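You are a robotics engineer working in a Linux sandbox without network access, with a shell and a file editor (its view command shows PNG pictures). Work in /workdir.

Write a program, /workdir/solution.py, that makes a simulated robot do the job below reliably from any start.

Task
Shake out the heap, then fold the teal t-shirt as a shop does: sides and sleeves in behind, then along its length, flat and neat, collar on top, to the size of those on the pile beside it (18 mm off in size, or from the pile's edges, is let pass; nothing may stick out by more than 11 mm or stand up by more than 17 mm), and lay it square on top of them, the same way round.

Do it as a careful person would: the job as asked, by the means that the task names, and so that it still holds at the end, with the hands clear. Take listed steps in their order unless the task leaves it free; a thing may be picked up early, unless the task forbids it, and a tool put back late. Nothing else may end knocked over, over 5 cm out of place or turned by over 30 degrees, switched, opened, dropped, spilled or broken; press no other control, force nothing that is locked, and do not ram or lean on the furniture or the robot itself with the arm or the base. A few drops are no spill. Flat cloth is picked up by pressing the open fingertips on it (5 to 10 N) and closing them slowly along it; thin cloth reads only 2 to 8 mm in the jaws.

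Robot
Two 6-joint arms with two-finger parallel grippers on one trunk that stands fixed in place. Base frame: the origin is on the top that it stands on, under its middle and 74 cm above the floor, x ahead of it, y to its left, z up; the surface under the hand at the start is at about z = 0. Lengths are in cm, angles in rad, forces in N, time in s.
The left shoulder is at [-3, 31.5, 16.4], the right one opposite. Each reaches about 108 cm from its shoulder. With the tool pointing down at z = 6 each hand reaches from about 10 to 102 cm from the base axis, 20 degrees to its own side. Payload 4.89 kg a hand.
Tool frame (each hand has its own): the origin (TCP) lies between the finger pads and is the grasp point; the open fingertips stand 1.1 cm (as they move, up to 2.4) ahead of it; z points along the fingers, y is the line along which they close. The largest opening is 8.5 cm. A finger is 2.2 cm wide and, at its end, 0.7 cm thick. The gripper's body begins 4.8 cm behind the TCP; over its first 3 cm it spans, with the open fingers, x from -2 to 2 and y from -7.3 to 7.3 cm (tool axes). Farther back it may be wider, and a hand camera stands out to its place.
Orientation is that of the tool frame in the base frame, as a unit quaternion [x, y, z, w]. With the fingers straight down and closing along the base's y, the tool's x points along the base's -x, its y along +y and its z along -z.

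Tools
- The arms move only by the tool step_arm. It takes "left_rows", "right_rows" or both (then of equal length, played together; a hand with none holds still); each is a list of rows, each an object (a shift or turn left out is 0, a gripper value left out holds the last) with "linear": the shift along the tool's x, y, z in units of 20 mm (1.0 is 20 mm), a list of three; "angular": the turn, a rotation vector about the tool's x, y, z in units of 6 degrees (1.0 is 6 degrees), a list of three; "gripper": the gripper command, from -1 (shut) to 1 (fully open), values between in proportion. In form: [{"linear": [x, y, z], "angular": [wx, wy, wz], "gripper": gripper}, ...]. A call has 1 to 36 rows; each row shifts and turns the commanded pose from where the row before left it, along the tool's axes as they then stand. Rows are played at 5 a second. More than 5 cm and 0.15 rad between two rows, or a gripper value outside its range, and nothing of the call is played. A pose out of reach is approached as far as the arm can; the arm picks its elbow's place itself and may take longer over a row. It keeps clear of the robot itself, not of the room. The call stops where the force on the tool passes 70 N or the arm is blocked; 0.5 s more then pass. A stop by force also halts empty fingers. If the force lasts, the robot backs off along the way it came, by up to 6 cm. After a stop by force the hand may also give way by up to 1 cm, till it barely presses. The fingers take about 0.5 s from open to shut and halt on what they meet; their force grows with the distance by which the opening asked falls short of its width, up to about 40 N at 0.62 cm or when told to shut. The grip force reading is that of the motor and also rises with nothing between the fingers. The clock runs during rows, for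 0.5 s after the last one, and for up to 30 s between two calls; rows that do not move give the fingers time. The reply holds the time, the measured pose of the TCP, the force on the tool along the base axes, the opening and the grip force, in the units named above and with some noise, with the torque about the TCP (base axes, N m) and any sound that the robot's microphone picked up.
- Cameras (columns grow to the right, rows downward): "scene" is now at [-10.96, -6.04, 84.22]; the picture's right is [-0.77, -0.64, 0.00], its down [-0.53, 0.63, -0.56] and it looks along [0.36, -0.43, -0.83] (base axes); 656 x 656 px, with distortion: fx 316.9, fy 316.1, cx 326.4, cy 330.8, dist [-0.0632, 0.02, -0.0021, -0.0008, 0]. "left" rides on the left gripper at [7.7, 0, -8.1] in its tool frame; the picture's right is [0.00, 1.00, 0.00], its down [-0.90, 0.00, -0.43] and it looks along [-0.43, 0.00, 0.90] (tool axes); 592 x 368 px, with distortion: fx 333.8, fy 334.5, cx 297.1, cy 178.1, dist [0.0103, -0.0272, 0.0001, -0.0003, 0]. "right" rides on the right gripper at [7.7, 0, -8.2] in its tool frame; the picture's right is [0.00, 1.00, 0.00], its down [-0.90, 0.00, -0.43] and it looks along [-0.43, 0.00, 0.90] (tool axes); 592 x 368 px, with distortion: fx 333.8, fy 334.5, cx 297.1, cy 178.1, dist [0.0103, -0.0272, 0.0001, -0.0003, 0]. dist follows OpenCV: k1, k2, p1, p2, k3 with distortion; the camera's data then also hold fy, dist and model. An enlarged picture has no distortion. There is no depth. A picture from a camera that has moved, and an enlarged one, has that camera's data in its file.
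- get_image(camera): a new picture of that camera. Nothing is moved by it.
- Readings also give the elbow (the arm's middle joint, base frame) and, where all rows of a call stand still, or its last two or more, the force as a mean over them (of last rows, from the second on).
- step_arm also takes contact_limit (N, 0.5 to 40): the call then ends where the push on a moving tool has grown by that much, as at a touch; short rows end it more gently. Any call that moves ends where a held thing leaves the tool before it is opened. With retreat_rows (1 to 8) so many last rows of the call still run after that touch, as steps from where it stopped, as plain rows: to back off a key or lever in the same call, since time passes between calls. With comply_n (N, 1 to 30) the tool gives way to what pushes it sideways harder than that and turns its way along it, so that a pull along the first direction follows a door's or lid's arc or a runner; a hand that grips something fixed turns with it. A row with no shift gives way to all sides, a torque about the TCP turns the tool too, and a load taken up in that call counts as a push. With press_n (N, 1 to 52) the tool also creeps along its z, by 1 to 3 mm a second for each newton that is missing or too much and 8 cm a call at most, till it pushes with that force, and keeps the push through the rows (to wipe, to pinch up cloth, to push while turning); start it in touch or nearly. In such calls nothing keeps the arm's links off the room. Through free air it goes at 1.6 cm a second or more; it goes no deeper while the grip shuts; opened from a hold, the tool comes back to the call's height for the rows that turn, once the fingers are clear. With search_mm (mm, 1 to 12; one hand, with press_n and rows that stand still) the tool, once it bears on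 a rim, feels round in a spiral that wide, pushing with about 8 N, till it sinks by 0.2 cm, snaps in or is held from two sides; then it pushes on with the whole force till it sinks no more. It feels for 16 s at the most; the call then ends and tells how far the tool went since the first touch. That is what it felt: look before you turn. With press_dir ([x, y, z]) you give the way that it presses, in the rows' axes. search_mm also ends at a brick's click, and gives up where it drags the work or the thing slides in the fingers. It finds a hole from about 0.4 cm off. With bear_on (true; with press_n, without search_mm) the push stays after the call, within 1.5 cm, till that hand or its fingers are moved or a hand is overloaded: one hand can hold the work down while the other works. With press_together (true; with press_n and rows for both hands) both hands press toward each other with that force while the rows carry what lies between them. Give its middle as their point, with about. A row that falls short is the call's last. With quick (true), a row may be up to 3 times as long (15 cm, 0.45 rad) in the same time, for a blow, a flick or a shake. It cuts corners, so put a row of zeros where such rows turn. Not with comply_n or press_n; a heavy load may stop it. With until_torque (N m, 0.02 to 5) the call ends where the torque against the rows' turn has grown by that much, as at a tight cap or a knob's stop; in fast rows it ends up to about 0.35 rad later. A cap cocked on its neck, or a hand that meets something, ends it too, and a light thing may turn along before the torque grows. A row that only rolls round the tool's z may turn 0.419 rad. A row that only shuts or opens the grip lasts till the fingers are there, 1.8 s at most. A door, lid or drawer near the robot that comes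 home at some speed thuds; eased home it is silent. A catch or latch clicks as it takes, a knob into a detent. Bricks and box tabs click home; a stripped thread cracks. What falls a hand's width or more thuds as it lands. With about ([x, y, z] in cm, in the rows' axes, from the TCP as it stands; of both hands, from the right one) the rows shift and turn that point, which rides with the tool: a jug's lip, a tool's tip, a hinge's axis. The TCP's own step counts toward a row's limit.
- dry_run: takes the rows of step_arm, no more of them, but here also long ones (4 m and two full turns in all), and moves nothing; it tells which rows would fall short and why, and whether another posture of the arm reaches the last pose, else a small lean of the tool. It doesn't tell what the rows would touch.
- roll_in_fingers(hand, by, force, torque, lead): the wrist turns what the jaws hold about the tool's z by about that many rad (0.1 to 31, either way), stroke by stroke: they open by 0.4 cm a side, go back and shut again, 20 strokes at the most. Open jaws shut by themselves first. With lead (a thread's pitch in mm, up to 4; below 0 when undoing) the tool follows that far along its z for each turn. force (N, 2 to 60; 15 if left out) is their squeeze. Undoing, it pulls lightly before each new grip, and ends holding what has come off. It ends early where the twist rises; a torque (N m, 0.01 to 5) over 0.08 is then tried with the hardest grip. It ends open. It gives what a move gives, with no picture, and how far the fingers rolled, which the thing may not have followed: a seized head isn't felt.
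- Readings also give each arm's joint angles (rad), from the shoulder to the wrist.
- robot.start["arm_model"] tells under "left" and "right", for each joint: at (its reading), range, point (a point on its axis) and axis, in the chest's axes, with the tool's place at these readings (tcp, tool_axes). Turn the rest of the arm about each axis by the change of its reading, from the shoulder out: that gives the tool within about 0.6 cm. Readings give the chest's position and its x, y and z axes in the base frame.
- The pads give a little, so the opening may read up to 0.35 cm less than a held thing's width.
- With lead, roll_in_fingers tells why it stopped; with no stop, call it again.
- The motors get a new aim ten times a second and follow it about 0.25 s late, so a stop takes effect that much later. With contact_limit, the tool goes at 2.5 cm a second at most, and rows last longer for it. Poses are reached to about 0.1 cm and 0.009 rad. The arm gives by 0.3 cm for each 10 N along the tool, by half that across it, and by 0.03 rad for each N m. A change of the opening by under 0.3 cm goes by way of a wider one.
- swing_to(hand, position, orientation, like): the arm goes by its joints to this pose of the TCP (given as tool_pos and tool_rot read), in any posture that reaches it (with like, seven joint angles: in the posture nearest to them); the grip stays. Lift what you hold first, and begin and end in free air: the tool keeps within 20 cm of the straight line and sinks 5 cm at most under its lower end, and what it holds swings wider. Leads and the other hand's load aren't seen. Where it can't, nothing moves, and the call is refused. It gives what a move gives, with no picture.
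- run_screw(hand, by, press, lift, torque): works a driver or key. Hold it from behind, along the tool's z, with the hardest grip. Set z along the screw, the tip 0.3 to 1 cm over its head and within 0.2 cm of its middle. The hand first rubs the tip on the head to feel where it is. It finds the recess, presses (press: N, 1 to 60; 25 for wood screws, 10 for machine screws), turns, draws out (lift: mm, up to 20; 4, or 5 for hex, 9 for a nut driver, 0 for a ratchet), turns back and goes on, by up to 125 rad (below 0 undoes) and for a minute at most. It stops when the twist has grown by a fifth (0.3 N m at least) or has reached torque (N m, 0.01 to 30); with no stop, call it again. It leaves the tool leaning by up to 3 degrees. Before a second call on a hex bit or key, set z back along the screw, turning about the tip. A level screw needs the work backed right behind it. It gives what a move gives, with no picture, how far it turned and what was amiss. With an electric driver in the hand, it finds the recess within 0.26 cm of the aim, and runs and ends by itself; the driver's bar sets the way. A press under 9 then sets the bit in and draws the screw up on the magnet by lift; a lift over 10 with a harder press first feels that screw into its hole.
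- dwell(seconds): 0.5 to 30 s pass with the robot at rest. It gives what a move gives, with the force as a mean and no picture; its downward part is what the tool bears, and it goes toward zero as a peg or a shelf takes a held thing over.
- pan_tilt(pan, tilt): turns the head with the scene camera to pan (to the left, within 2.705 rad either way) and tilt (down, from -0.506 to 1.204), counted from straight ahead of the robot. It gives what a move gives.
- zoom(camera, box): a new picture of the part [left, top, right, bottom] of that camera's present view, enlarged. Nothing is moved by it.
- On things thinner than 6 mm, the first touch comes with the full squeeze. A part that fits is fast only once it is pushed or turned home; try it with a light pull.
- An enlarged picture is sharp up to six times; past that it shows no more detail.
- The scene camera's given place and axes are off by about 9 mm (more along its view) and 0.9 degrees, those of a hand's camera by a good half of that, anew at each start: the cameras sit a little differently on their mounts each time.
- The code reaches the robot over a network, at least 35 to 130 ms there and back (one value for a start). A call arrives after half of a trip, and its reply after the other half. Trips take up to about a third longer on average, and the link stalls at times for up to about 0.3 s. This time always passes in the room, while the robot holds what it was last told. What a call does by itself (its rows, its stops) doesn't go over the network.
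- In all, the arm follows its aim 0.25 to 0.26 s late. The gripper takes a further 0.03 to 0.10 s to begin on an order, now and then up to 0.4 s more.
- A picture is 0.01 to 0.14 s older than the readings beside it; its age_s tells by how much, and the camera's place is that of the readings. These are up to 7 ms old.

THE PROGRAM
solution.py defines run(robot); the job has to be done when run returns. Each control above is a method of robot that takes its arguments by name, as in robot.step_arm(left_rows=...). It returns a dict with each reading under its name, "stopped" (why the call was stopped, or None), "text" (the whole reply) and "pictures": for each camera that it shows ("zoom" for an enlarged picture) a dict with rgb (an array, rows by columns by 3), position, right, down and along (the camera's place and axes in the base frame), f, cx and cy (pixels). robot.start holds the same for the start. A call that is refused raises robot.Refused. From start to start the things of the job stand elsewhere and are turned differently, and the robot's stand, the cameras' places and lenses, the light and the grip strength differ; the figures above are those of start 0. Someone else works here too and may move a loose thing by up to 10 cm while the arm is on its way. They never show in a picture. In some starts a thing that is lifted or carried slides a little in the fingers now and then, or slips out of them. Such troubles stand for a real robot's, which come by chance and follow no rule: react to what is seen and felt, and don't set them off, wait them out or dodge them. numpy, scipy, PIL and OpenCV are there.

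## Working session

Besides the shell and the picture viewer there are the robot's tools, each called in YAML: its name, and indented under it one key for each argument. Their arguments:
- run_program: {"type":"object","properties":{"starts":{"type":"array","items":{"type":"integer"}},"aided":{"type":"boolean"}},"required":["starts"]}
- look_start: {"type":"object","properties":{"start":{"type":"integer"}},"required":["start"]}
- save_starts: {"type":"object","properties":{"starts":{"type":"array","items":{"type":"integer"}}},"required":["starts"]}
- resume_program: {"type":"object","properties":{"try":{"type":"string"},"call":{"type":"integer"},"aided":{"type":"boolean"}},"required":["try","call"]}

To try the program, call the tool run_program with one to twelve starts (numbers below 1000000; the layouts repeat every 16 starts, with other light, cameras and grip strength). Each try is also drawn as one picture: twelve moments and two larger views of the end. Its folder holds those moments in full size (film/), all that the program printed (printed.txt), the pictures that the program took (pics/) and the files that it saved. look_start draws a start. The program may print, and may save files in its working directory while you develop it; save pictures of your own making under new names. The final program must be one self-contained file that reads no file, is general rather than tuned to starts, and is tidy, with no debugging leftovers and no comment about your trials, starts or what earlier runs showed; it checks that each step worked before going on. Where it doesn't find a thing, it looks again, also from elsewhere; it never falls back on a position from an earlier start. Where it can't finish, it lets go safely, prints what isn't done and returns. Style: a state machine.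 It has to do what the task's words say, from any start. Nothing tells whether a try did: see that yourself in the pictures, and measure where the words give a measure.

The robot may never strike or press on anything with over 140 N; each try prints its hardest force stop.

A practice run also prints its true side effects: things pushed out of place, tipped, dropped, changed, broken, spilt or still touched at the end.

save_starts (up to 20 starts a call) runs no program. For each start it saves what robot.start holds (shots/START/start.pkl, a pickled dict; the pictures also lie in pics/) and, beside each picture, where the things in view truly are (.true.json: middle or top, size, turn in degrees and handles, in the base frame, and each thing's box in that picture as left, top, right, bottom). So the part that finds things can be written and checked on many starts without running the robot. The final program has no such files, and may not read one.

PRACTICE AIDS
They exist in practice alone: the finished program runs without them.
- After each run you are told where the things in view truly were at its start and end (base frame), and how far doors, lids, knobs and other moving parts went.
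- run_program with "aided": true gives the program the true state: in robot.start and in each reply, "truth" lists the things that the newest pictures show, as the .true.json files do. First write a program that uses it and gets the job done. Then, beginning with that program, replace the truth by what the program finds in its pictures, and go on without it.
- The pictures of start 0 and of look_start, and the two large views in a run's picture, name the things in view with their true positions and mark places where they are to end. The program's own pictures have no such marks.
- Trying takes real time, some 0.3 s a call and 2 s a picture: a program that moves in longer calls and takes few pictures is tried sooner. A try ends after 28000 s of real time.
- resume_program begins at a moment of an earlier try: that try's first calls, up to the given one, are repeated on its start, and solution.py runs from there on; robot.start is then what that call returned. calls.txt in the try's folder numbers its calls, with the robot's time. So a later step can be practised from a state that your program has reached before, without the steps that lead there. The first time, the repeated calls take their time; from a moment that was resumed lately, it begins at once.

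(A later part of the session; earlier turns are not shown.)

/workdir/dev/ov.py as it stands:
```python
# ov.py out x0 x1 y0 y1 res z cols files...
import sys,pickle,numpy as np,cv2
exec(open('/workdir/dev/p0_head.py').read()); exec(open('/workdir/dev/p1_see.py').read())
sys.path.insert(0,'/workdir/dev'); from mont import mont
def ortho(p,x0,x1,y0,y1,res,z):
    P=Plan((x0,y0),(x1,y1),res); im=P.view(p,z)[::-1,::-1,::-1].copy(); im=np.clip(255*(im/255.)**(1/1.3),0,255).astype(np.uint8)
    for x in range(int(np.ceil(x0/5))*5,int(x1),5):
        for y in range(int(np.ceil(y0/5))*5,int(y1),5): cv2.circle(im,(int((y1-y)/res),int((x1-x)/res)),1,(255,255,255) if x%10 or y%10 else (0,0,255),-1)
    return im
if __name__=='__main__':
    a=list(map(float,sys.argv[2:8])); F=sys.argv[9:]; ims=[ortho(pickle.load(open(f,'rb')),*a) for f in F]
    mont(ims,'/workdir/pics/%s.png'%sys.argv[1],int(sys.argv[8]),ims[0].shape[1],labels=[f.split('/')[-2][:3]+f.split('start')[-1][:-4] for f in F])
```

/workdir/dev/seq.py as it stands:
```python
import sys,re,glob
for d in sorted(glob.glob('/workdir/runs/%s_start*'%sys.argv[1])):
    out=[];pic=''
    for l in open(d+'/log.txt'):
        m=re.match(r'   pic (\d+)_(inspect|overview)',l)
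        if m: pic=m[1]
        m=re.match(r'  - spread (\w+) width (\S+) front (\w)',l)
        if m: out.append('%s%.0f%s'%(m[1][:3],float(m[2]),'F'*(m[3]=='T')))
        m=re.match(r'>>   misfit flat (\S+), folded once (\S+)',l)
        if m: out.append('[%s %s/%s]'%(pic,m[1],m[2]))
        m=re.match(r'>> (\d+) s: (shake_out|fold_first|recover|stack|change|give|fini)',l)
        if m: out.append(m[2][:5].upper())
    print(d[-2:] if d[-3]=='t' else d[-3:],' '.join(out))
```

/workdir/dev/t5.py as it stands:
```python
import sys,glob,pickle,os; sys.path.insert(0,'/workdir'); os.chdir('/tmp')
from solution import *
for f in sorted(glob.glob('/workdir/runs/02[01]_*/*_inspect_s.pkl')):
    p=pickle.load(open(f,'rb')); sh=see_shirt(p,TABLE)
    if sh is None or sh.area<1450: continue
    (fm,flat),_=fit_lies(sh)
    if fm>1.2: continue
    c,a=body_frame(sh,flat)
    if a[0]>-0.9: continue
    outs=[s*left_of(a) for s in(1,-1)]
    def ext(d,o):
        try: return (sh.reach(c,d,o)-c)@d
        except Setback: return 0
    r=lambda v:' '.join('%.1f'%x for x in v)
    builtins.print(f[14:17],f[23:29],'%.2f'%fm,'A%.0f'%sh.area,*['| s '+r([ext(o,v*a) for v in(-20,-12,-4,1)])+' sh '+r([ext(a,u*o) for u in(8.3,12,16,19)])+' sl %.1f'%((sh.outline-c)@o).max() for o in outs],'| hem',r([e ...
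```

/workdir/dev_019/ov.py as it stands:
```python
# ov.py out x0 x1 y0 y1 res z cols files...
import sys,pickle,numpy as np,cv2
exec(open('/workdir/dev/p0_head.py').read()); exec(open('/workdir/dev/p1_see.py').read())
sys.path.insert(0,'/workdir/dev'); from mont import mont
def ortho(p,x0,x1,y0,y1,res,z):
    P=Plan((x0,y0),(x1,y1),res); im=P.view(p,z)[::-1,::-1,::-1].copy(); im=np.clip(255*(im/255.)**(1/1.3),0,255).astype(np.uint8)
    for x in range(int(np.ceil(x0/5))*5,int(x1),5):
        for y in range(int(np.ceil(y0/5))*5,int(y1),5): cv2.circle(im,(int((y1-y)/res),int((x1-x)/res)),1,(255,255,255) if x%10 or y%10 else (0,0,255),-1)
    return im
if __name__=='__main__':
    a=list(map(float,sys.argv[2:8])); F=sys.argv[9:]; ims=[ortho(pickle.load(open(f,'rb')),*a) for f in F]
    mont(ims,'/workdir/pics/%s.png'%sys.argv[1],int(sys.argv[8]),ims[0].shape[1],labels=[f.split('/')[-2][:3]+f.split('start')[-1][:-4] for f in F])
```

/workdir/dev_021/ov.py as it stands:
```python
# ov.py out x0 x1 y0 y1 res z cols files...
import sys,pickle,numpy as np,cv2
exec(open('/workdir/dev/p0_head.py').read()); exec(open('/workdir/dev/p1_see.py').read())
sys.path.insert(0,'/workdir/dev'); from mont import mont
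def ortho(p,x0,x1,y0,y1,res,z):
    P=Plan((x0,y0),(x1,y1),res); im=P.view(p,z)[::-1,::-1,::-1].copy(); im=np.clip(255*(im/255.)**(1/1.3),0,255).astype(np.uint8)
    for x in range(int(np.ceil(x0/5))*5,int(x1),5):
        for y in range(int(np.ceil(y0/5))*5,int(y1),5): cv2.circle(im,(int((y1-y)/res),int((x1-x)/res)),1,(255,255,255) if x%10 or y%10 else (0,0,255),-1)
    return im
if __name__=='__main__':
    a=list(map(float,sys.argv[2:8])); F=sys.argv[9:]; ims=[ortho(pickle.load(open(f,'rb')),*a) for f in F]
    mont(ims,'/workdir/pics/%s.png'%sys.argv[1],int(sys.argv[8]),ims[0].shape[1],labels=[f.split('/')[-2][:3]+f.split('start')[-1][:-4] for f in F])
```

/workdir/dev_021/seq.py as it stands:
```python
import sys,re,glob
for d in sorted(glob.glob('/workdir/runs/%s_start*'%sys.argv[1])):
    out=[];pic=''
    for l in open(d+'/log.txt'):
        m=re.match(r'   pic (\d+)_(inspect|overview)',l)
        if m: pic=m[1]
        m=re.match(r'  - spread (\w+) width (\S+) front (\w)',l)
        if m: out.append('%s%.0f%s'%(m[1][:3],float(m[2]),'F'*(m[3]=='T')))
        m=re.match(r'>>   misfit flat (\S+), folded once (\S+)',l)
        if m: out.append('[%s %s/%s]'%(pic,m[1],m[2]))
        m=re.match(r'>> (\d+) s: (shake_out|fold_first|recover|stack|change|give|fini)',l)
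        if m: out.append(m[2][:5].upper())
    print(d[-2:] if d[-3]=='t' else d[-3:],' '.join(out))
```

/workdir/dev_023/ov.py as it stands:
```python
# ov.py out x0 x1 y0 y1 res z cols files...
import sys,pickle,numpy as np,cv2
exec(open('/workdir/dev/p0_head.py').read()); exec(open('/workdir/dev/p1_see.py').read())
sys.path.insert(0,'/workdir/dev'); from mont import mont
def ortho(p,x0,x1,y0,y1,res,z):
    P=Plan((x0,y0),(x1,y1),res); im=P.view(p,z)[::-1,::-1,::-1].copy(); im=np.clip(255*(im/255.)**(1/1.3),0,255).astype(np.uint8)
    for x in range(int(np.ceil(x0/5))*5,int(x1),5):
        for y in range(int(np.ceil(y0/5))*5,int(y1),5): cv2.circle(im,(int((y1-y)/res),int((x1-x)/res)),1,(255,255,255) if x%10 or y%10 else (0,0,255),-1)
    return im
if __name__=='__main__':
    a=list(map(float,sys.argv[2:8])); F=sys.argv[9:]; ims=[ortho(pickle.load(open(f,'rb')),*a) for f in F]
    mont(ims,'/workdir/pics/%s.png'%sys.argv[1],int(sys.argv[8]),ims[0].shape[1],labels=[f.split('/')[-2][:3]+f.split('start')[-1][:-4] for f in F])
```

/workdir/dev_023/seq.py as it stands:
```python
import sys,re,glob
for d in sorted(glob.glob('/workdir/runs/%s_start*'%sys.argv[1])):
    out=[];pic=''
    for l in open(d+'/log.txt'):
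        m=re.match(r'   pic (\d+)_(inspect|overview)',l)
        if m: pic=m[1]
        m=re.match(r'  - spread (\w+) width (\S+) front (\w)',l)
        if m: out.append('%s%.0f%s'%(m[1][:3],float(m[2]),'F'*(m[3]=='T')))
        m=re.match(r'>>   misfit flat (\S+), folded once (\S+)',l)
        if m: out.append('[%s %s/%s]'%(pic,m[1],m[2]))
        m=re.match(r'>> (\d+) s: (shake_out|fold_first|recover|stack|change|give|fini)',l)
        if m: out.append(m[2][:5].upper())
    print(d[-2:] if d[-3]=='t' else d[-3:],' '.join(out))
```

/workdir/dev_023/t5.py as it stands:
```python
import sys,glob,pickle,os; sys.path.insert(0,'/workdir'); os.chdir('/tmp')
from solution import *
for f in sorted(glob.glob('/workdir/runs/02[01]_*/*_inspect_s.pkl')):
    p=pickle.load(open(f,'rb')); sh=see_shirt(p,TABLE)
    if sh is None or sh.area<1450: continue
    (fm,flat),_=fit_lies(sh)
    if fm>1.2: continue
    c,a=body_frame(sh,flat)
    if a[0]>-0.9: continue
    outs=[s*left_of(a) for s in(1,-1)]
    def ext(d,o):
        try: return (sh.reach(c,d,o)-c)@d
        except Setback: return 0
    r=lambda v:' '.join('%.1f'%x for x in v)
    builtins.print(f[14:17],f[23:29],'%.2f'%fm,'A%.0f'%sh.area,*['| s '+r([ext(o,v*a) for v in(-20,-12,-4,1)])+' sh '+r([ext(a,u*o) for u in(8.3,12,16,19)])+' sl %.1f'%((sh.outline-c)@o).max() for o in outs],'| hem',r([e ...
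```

View /workdir/pics/st.png

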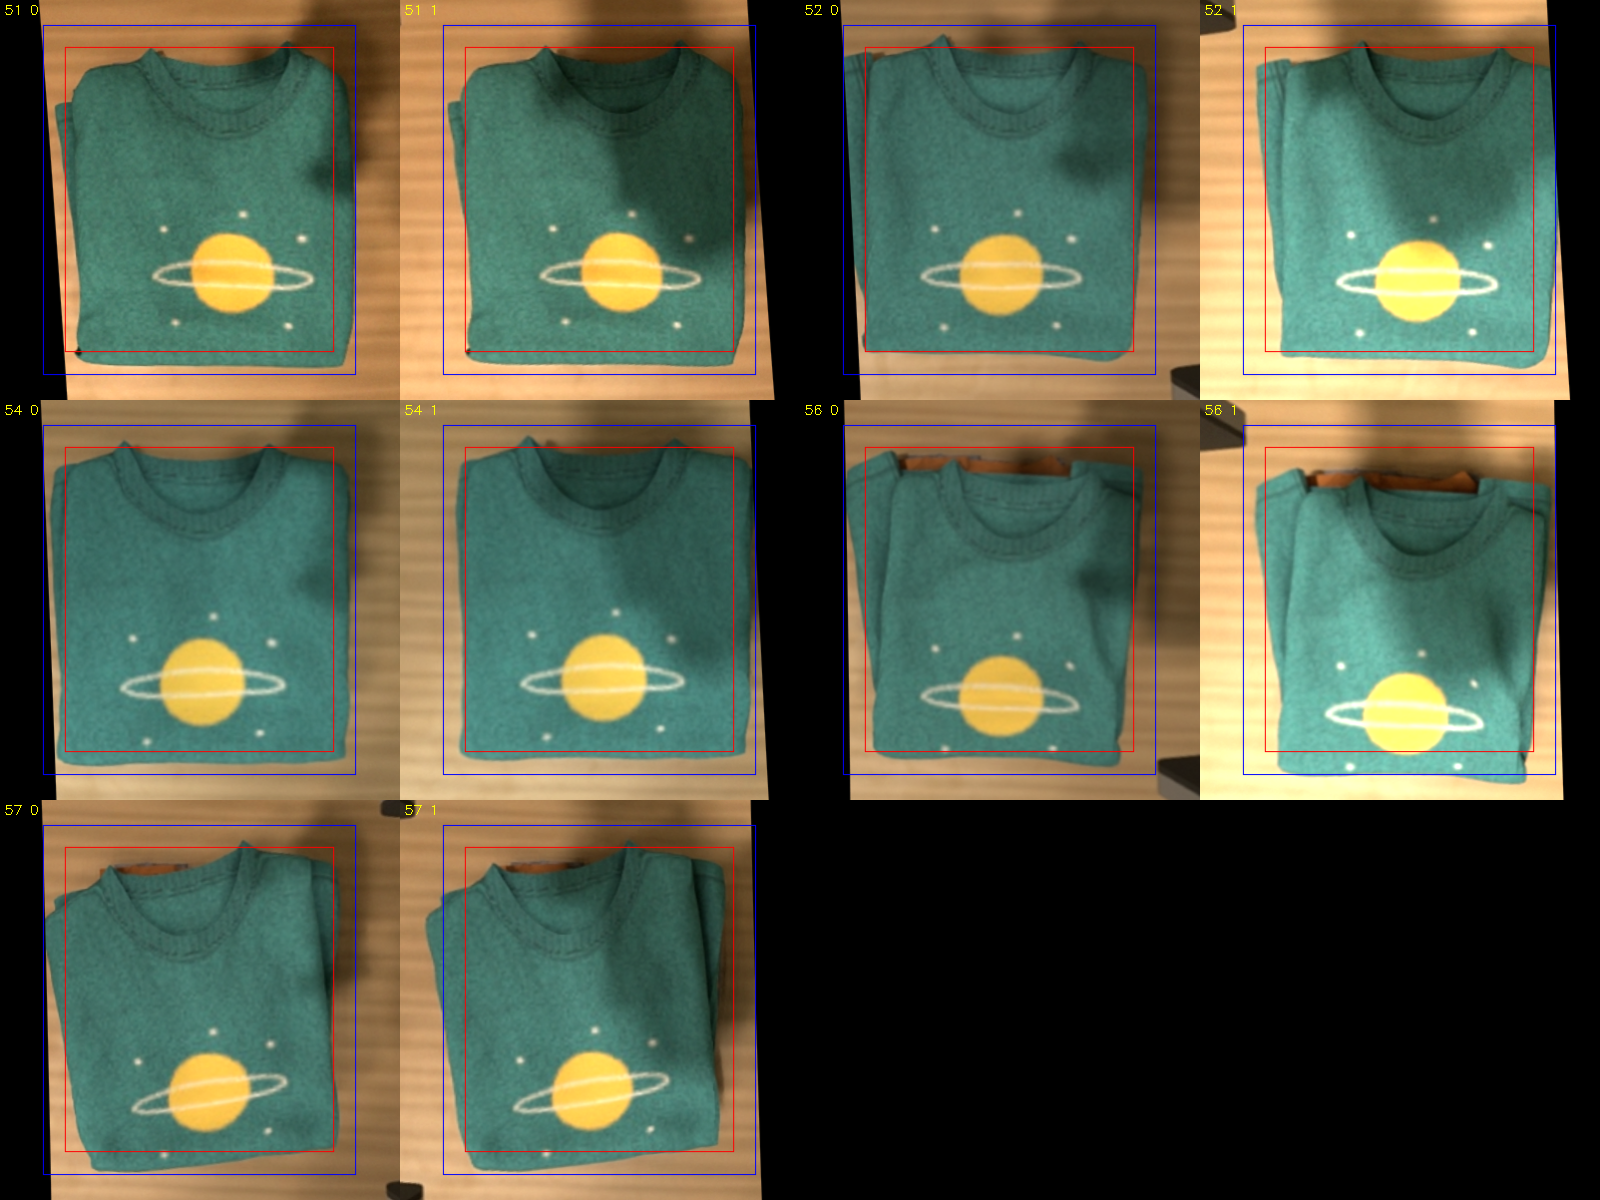

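```bash
cd /workdir; f=""; for s in 51 52 54 56 57; do d=runs/023_start$s; f="$f $(ls $d/*stack_pinch_s.pkl)"; g="$g $(ls $d/*overview_s.pkl | tail -1)"; h="$h $(ls $d/*overview_s.pkl | tail -3 | head -1)"; done; python3 dev/ov.py pk 5 68 -20 20 0.11 1.3 5 $h $g; python3 - <<'E'
import cv2,glob,numpy as np
ims=[]
for s in (51,52,54,56,57):
    im=cv2.imread(glob.glob('/workdir/runs/023_start%d/*stack_stack_s.jpg'%s)[0]); H=im.shape[0]
    ims.append(cv2.resize(im[int(.38*H):int(.72*H),int(.52*H):int(.9*H)],(364,326),interpolation=cv2.INTER_CUBIC))
a=cv2.imread('/workdir/pics/pk.png'); b=np.hstack(ims); b=cv2.resize(b,(a.shape[1],int(b.shape[0]*a.shape[1]/b.shape[1])))
cv2.imwrite('/workdir/pics/pk.png',np.vstack([a,b]))
E
```

```text
(no output)
```

View /workdir/pics/pk.png

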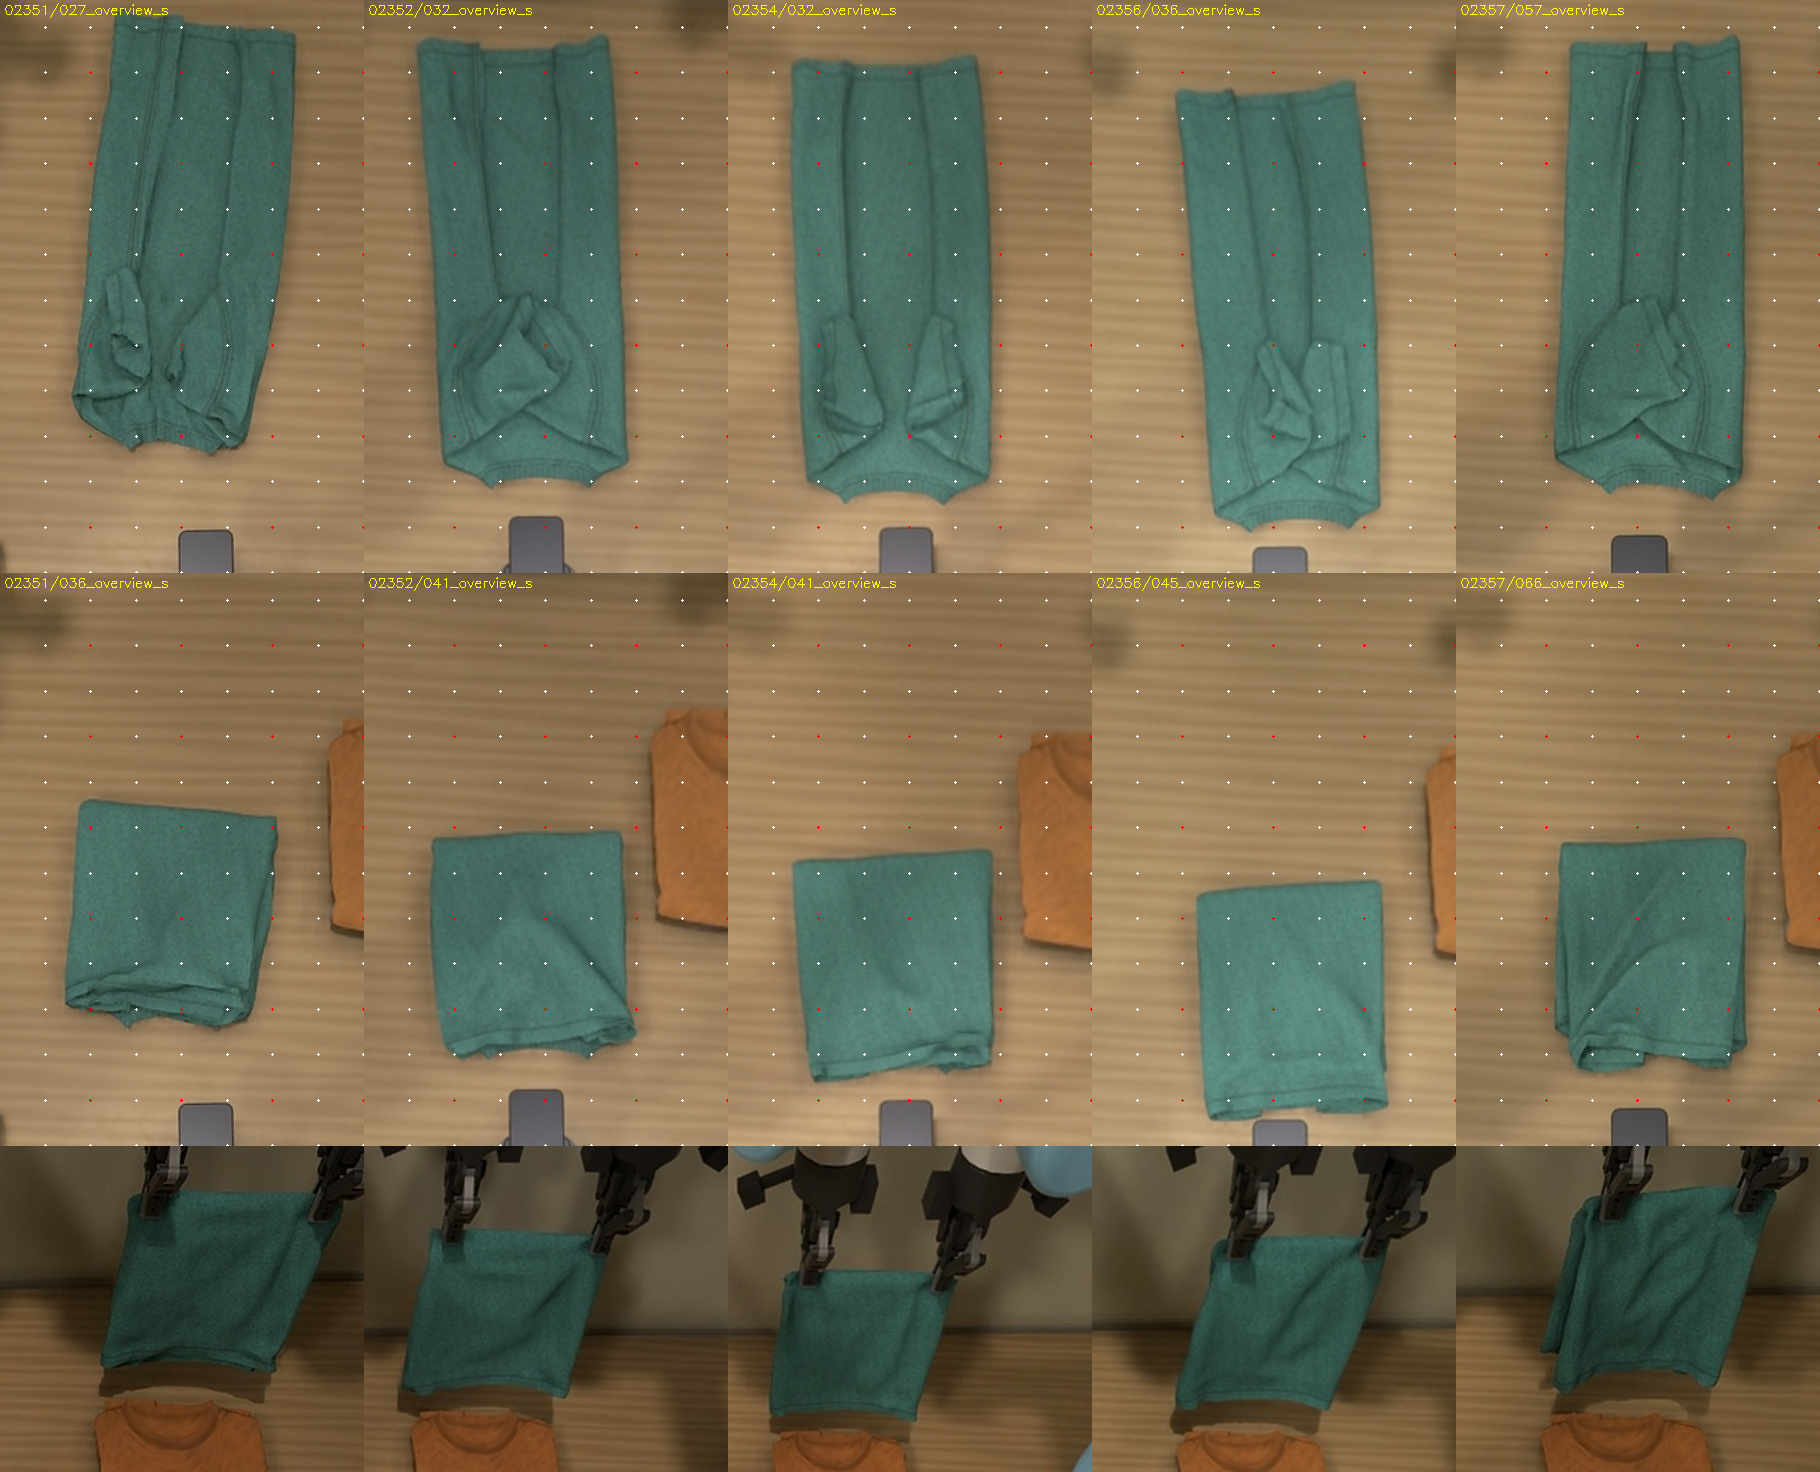

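```bash
cd /workdir; python3 dev/seq.py 023 | cut -c1-420; python3 dev/ov.py fl 0 72 -40 40 0.3 0.5 7 $(ls runs/023_start53/*_inspect_s.pkl runs/023_start53/*_lifted_s.pkl runs/023_start53/*overview_s.pkl | sort | tail -14) $(ls runs/023_start55/*_inspect_s.pkl runs/023_start55/*_lifted_s.pkl | sort | tail -7)  $(ls runs/023_start48/*_inspect_s.pkl | sort | head -7) $(ls runs/023_start49/*_inspect_s.pkl | sort | head -7)
```

```text
48 SHAKE SHAKE cor53 [015 2.84/1.26] SHAKE cor51 [020 2.69/0.18] hem32 [024 0.94/0.35] hem32 [028 1.74/0.62] sid39F [032 0.97/0.44] end31F CHANG hem32 [041 0.43/0.25] RECOV [044 0.54/0.29] FOLD_ RECOV [057 3.09/0.70] SHAKE cor27 [062 3.41/1.58] SHAKE cor53F GIVE
49 SHAKE SHAKE cor49F [015 2.75/0.23] hem29 [019 0.92/0.31] end31 [023 0.76/0.27] sid39 [027 0.46/0.18] hem33 [031 0.49/0.18] FOLD_ RECOV SHAKE SHAKE cor51 [054 3.11/0.16] hem25 [058 2.08/0.30] RECOV [061 2.08/0.36] hem23 [065 0.92/0.22] end28 GIVE
50 SHAKE SHAKE cor54 [016 2.76/1.02] SHAKE cor52 [021 3.03/0.17] cuf43F [025 1.77/0.72] SHAKE cor53 [030 1.71/0.15] hem33F CHANG hem32 [039 0.49/0.29] FOLD_ STACK RECOV RECOV FINI RECOV FINI RECOV FINI RECOV FINI GIVE
51 SHAKE SHAKE cor49 [015 3.20/0.13] hem32 [019 0.62/0.24] FOLD_ STACK FINI
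52 SHAKE SHAKE cor55 [016 2.57/0.08] cuf51 [020 2.00/0.07] hem33 [024 0.05/0.04] FOLD_ STACK FINI
53 SHAKE SHAKE cor48 [016 3.14/1.00] SHAKE cor44 [021 4.06/0.82] SHAKE cor53 [026 3.70/0.37] RECOV [029 2.75/0.36] sid31F [033 0.45/0.25] hem31F CHANG hem33 [042 1.20/0.35] end30 [046 1.27/0.50] hem32 [050 1.12/0.47] end32 [054 2.27/0.57] hem36F CHANG hem35 GIVE
54 SHAKE SHAKE cor53 [015 1.33/0.10] hem32F CHANG hem31 [024 0.45/0.20] FOLD_ STACK FINI
55 SHAKE SHAKE cor48F [015 3.47/0.67] SHAKE SHAKE cor46F [022 2.97/0.37] SHAKE cor51F [027 3.21/0.35] SHAKE cor51 [032 3.07/0.08] hem32F CHANG hem32 [041 0.88/0.37] end32 [045 1.92/0.67] sid39F [049 1.14/0.60] end33 [053 1.70/0.40] hem22F [057 1.93/0.50] sid39 GIVE
56 SHAKE SHAKE cor54 [015 3.09/0.52] cuf48 [019 2.69/0.28] hem34F CHANG hem30 [028 0.33/0.16] FOLD_ STACK FINI
57 SHAKE SHAKE cor46F [015 2.16/0.05] sid39 [019 0.75/0.39] end32 [023 0.40/0.14] FOLD_ RECOV SHAKE SHAKE cor54 [045 2.61/0.22] hem34 [049 0.27/0.06] FOLD_ STACK FINI
58 SHAKE [016 3.07/1.69] SHAKE cor52 [021 2.61/0.54] SHAKE cor52 [026 3.25/0.30] cuf40F [030 1.72/0.29] hem32 [034 0.50/0.29] cuf52 [038 2.04/0.14] hem33 [042 0.73/0.31] RECOV RECOV RECOV RECOV RECOV GIVE
59 SHAKE SHAKE cor50 [015 2.60/0.11] hem29 [019 2.97/0.62] hem27F [023 1.80/0.31] SHAKE cor51 [028 1.47/0.07] hem33F CHANG hem31 [037 0.28/0.11] FOLD_ STACK FINI
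```

View /workdir/pics/fl.png

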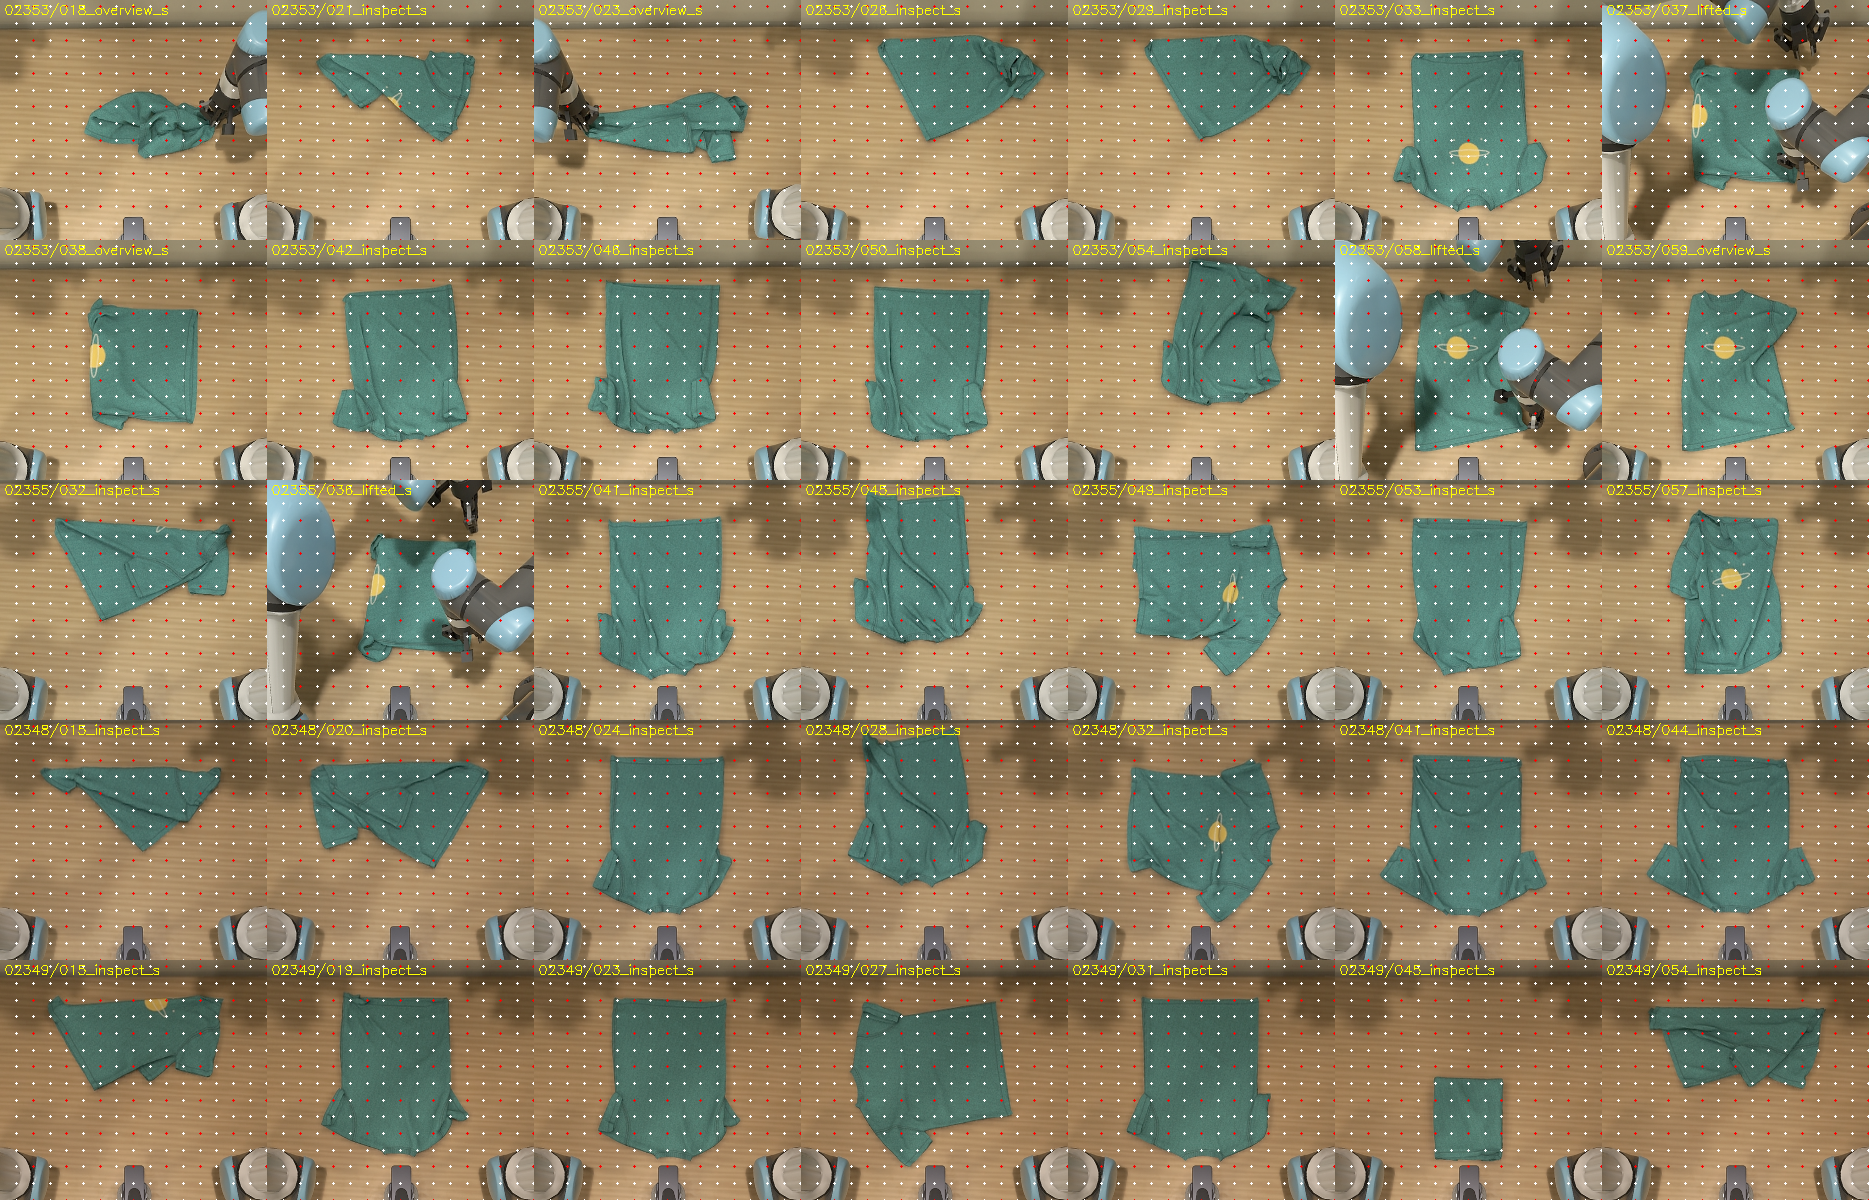

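```bash
cd /workdir; for q in 55:041:045 48:024:028 53:050:054; do IFS=: read s a b <<< $q; echo == $q; sed -n "/pic ${a}_/,/pic ${b}_/p" runs/023_start$s/log.txt | grep -v 'pic \|>>' | cut -c1-175; done
```

```text
== 55:041:045
#149 reachable<can_pinch t 227.6 r2215 | 46.0 19.9 42.1 F -1.0 -0.5 -0.3 o8.5 g0 | 46.0 -20.1 42.1 F -0.6 -0.4 0.3 o8.46 g0
    ! every row is in reach
#150 locate<pinch t 230.8 r2216 | 59.2 15.2 14.0 F -1.2 -0.2 -1.0 o8.5 g0 | 60.3 -13.7 14.1 F -0.5 0.1 -0.7 o8.46 g0
  - aim left [1.4 0.4] 0.11
  - aim right [1. 0.] 0.12
#153 pinch<take_pair t 233.4 r2225 | 59.8 15.6 0.3 F -0.9 -0.3 -0.5 o3.64 g0 | 60.5 -13.8 0.2 F -0.3 0.5 0.5 o3.63 g0
#154 pinch<take_pair t 234.9 r2235 | 58.3 15.7 0.2 F 2.6 -1.4 6.7 o0.2 g31 | 59.0 -13.9 0.2 F 1.9 0.8 6.4 o0.29 g31
#155 spread<run t 237.3 r2255 | 35.7 13.3 56.7 F -0.1 -0.9 -0.5 o0.2 g31 | 35.9 -13.3 56.7 F 0.1 0.0 0.2 o0.29 g31
#156 spread<run t 239.7 r2269 | 36.0 16.7 57.0 F 1.1 -1.9 0.1 o0.2 g30 | 35.9 -16.7 57.0 F 0.1 2.7 -0.8 o0.29 g31
    ! stopped in row 9 (left hand): the force on the tool changed by as much as was asked; the commanded pose now lies on the row's line, as far along as the tool got
#157 shake<spread t 242.4 r2287 | 35.8 16.4 57.1 F -0.1 -2.2 -0.6 o0.2 g30 | 36.0 -16.3 57.0 F 0.2 1.5 0.2 o0.29 g31
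  - spread end width 32.47 front False
#159 release<release t 247.3 r2323 | 58.2 16.2 1.1 F -0.7 -1.3 -0.6 o0.16 g31 | 58.0 -16.2 1.1 F 0.1 0.8 -0.2 o0.29 g31
#160 release<release t 249.5 r2336 | 63.1 16.2 9.2 F -1.0 -0.7 -0.2 o2.96 g0 | 62.9 -16.2 9.3 F 1.4 -0.8 0.3 o2.98 g0
#161 park<lay_ahead t 251.5 r2348 | 46.0 20.0 42.2 F -0.5 0.4 0.4 o8.52 g0 | 46.1 -20.1 42.1 F -0.2 -0.2 0.7 o8.51 g0
== 48:024:028
#82 reachable<can_pinch t 118.2 r1173 | 46.0 19.7 41.9 F -0.3 -0.4 0.1 o8.51 g0 | 45.7 -20.1 42.0 F -1.3 -0.7 1.4 o8.53 g0
    ! every row is in reach
#83 locate<pinch t 120.9 r1174 | 61.3 14.8 14.4 F 0.2 0.3 0.3 o8.51 g0 | 60.0 -15.3 14.0 F 0.6 0.9 0.5 o8.53 g0
  - aim left [1.6 0.4] 0.12
  - aim right [ 1.4 -0.4] 0.08
#86 pinch<take_pair t 122.7 r1181 | 61.4 15.2 0.2 F -0.2 -0.4 -0.3 o3.65 g0 | 61.1 -15.2 0.4 F -0.5 -0.4 0.2 o3.63 g0
#87 pinch<take_pair t 124.3 r1199 | 59.9 15.1 0.2 F 1.9 -0.6 7.1 o0.17 g36 | 59.8 -14.3 0.2 F 2.0 -0.7 6.7 o0.28 g36
#88 spread<run t 127.3 r1235 | 36.0 13.0 57.3 F 0.1 -0.3 -0.6 o0.17 g36 | 36.1 -13.3 57.0 F 0.3 0.1 -1.2 o0.28 g36
#89 spread<run t 129.7 r1255 | 36.1 16.3 56.8 F 0.5 -3.2 -0.9 o0.17 g36 | 36.0 -16.3 56.9 F -0.1 2.9 -0.1 o0.28 g36
    ! stopped in row 9 (left hand): the force on the tool changed by as much as was asked; the commanded pose now lies on the row's line, as far along as the tool got
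#90 shake<spread t 133.2 r1284 | 36.1 15.6 57.1 F 0.7 -2.6 -0.3 o0.17 g36 | 35.8 -15.7 57.1 F 0.2 2.1 0.0 o0.28 g36
  - spread hem width 31.66 front False
#92 release<release t 138.0 r1342 | 57.7 15.9 1.0 F -0.9 -1.1 0.0 o0.17 g36 | 57.9 -15.8 1.2 F -0.9 1.3 -0.2 o0.28 g36
#93 release<release t 140.3 r1368 | 62.7 15.9 9.2 F -0.4 -0.6 -0.1 o2.99 g0 | 62.8 -15.8 9.1 F -0.2 0.7 0.5 o3.01 g0
#94 park<lay_ahead t 142.3 r1384 | 46.2 19.7 42.0 F -0.2 0.1 0.3 o8.51 g0 | 46.2 -20.1 42.1 F 0.2 0.3 0.1 o8.52 g0
== 53:050:054
#174 reachable<can_pinch t 268.2 r2383 | 46.3 20.2 42.0 F 0.4 0.2 0.6 o8.51 g0 | 46.2 -20.4 41.9 F -0.1 0.0 1.2 o8.52 g0
    ! every row is in reach
#175 locate<pinch t 271.7 r2384 | 57.6 15.8 13.8 F 0.2 -0.4 0.9 o8.51 g0 | 56.5 -14.2 13.9 F -0.5 -0.6 -0.4 o8.52 g0
  - aim left [ 3.4 -0.4] 0.08
  - aim right [ 3.8 -0.4] 0.14
#178 pinch<take_pair t 273.5 r2388 | 60.1 15.3 0.4 F -0.5 -1.2 -0.2 o3.57 g0 | 59.6 -14.4 0.5 F 0.4 0.4 0.8 o3.58 g0
#179 pinch<take_pair t 275.1 r2399 | 58.6 15.3 0.2 F 1.6 0.6 6.2 o0.36 g26 | 58.0 -14.5 0.2 F 1.7 1.8 6.4 o0.21 g26
#180 spread<run t 278.1 r2421 | 35.8 13.0 57.1 F -1.6 -1.2 -0.8 o0.36 g26 | 36.3 -13.8 57.2 F -0.2 0.0 1.0 o0.21 g26
#181 spread<run t 280.6 r2436 | 36.2 16.3 56.8 F 0.6 -2.7 -0.2 o0.36 g25 | 36.2 -16.7 57.0 F -0.2 2.5 -0.6 o0.21 g26
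    ! stopped in row 9 (right hand): the force on the tool changed by as much as was asked; the commanded pose now lies on the row's line, as far along as the tool got
#182 shake<spread t 283.3 r2454 | 35.7 16.2 57.1 F -1.5 -1.9 -0.9 o0.36 g26 | 36.3 -16.1 56.9 F -0.4 2.1 -0.6 o0.21 g26
  - spread end width 32.03 front False
#184 release<release t 288.2 r2495 | 57.7 16.4 1.2 F -0.5 -1.0 0.2 o0.33 g26 | 57.3 -15.7 1.2 F -0.6 1.7 -0.3 o0.21 g26
#185 release<release t 290.6 r2511 | 63.0 16.4 9.0 F -0.8 0.1 0.0 o2.97 g0 | 62.3 -15.8 9.1 F 0.1 0.2 -1.0 o3.01 g0
#186 park<lay_ahead t 293.1 r2525 | 45.9 19.8 41.9 F 0.2 -0.2 0.0 o8.49 g0 | 45.7 -19.9 41.8 F -0.6 -0.6 -0.8 o8.52 g0
```

```bash
cd /workdir; sed -i 's/02\[01\]_/023_/; s/fm>1.2/fm>1.35/' dev/t5.py; python3 dev/t5.py; python3 dev/ov.py fl 4 68 -30 30 0.2 0.5 6 $(for q in 48/024 48/041 49/019 49/023 49/031 50/039 51/019 53/042 53/046 53/050 54/024 55/041 55/053 56/028 57/023 58/034 58/042 59/037; do ls runs/023_start${q}_inspect_s.pkl; done)
```

```text
023 48/024 0.94 A1528 | s 16.8 16.9 16.2 15.8 sh 20.9 19.1 16.3 10.8 sl 19.6 | s 16.7 16.6 16.8 16.5 sh 22.3 20.4 18.9 17.4 sl 21.6 | hem 23.4 23.3 23.4 neck 22.7
023 48/041 0.43 A1642 | s 16.0 16.3 16.5 16.6 sh 22.4 20.5 18.1 16.6 sl 24.5 | s 16.3 16.1 16.3 16.4 sh 22.3 20.2 18.5 16.8 sl 25.1 | hem 23.6 23.7 23.8 neck 23.6
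023 48/044 0.54 A1618 | s 15.9 16.4 16.6 16.7 sh 21.5 19.9 17.3 15.7 sl 24.7 | s 16.1 16.4 16.7 16.6 sh 21.4 19.8 18.1 16.7 sl 25.3 | hem 23.2 23.6 23.0 neck 23.0
023 49/019 0.92 A1536 | s 15.5 15.9 16.4 16.5 sh 22.5 20.9 17.3 12.7 sl 22.0 | s 16.3 16.6 16.4 16.1 sh 21.1 20.0 18.3 16.9 sl 21.5 | hem 23.7 23.3 24.5 neck 23.0
023 49/023 0.76 A1575 | s 16.5 16.4 16.8 16.8 sh 23.2 21.4 18.5 13.7 sl 21.0 | s 17.3 17.2 16.8 16.2 sh 21.7 20.5 18.8 17.1 sl 20.9 | hem 23.5 23.7 24.0 neck 23.1
023 49/031 0.49 A1649 | s 17.0 16.9 16.6 16.6 sh 23.1 21.6 19.9 17.9 sl 20.3 | s 17.5 17.1 17.1 16.9 sh 22.7 20.9 19.2 17.6 sl 22.3 | hem 23.6 23.7 24.1 neck 22.8
023 49/065 0.92 A1548 | s 15.9 16.2 16.2 16.3 sh 23.3 21.2 19.4 11.5 sl 18.1 | s 15.2 16.8 17.4 17.1 sh 22.2 20.8 19.6 17.0 sl 22.5 | hem 24.0 23.6 24.1 neck 23.2
023 50/039 0.49 A1640 | s 17.0 17.1 17.2 17.2 sh 22.5 20.7 18.9 17.1 sl 21.8 | s 17.3 17.2 17.1 17.0 sh 22.0 20.5 18.8 17.1 sl 20.9 | hem 23.6 23.4 23.7 neck 22.4
023 51/019 0.62 A1612 | s 17.0 17.2 17.4 16.8 sh 22.8 21.2 19.0 17.4 sl 20.4 | s 17.5 17.4 17.0 16.6 sh 22.3 21.1 19.8 18.1 sl 20.8 | hem 23.7 23.7 24.0 neck 23.1
023 52/024 0.05 A1789 | s 17.3 17.3 17.4 17.5 sh 23.6 21.9 20.5 19.1 sl 26.9 | s 17.8 17.5 17.4 17.3 sh 22.4 21.1 19.7 18.1 sl 25.9 | hem 24.0 23.9 24.3 neck 23.6
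023 53/033 0.45 A1633 | s 16.6 16.5 16.5 16.7 sh 22.8 21.2 19.3 17.7 sl 22.4 | s 16.9 16.8 16.9 16.8 sh 22.2 20.5 18.4 15.7 sl 23.6 | hem 23.8 23.6 23.9 neck 22.4
023 53/042 1.20 A1470 | s 15.3 15.6 15.1 14.9 sh 20.4 19.2 17.8 0.0 sl 16.0 | s 17.2 17.4 17.2 17.0 sh 21.0 19.7 17.7 17.3 sl 23.8 | hem 23.5 23.2 23.7 neck 21.5
023 53/046 1.27 A1458 | s 16.6 16.6 16.4 16.0 sh 19.5 18.9 17.3 0.0 sl 16.6 | s 17.2 17.1 16.7 16.5 sh 21.0 19.8 17.4 14.8 sl 21.4 | hem 23.7 23.3 23.6 neck 19.8
023 53/050 1.12 A1488 | s 17.0 16.9 16.9 16.6 sh 20.8 19.6 18.2 0.0 sl 17.9 | s 17.0 16.9 16.4 16.2 sh 21.3 20.4 18.8 7.6 sl 18.8 | hem 23.8 23.3 23.6 neck 21.5
023 54/024 0.45 A1664 | s 16.7 17.0 17.2 17.2 sh 23.2 21.5 19.4 18.2 sl 20.8 | s 17.1 17.3 17.3 17.3 sh 22.7 21.3 19.3 17.8 sl 20.5 | hem 24.1 23.8 24.0 neck 23.0
023 55/041 0.88 A1548 | s 17.2 16.9 16.5 15.8 sh 20.7 19.3 17.7 14.0 sl 19.8 | s 16.4 16.4 16.6 16.5 sh 22.6 20.7 19.1 17.5 sl 20.6 | hem 23.9 23.3 23.4 neck 22.3
023 56/028 0.33 A1707 | s 17.2 17.3 17.4 17.6 sh 23.3 21.5 20.0 18.4 sl 21.7 | s 17.2 17.3 17.5 17.5 sh 23.1 21.7 19.7 18.3 sl 21.5 | hem 24.0 23.9 24.1 neck 23.3
023 57/023 0.40 A1740 | s 17.8 17.8 17.9 18.2 sh 23.2 21.7 20.0 18.9 sl 21.5 | s 17.7 17.9 17.7 17.9 sh 23.7 22.6 21.0 19.4 sl 19.8 | hem 24.6 24.1 24.3 neck 23.1
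023 57/049 0.27 A1753 | s 17.0 17.0 17.1 17.3 sh 24.0 22.4 20.9 19.4 sl 20.7 | s 17.5 17.5 17.4 17.4 sh 23.0 21.1 19.6 18.1 sl 26.4 | hem 24.3 24.0 24.4 neck 23.5
023 58/034 0.50 A1642 | s 15.9 16.4 16.6 16.7 sh 23.7 21.8 19.7 17.6 sl 24.3 | s 18.2 17.2 16.5 16.1 sh 21.3 19.4 17.5 15.8 sl 23.3 | hem 23.6 23.9 23.8 neck 23.9
023 58/042 0.73 A1611 | s 16.1 16.3 16.4 16.5 sh 23.4 21.9 19.3 16.5 sl 20.9 | s 17.9 17.3 16.9 16.8 sh 22.7 20.0 15.6 16.1 sl 20.1 | hem 23.9 24.2 24.0 neck 24.1
023 59/037 0.28 A1767 | s 17.7 17.8 17.8 18.0 sh 23.7 22.2 20.2 18.7 sl 22.1 | s 17.8 17.8 17.7 17.7 sh 23.5 22.0 20.1 18.6 sl 21.7 | hem 24.3 24.2 24.4 neck 23.5
```

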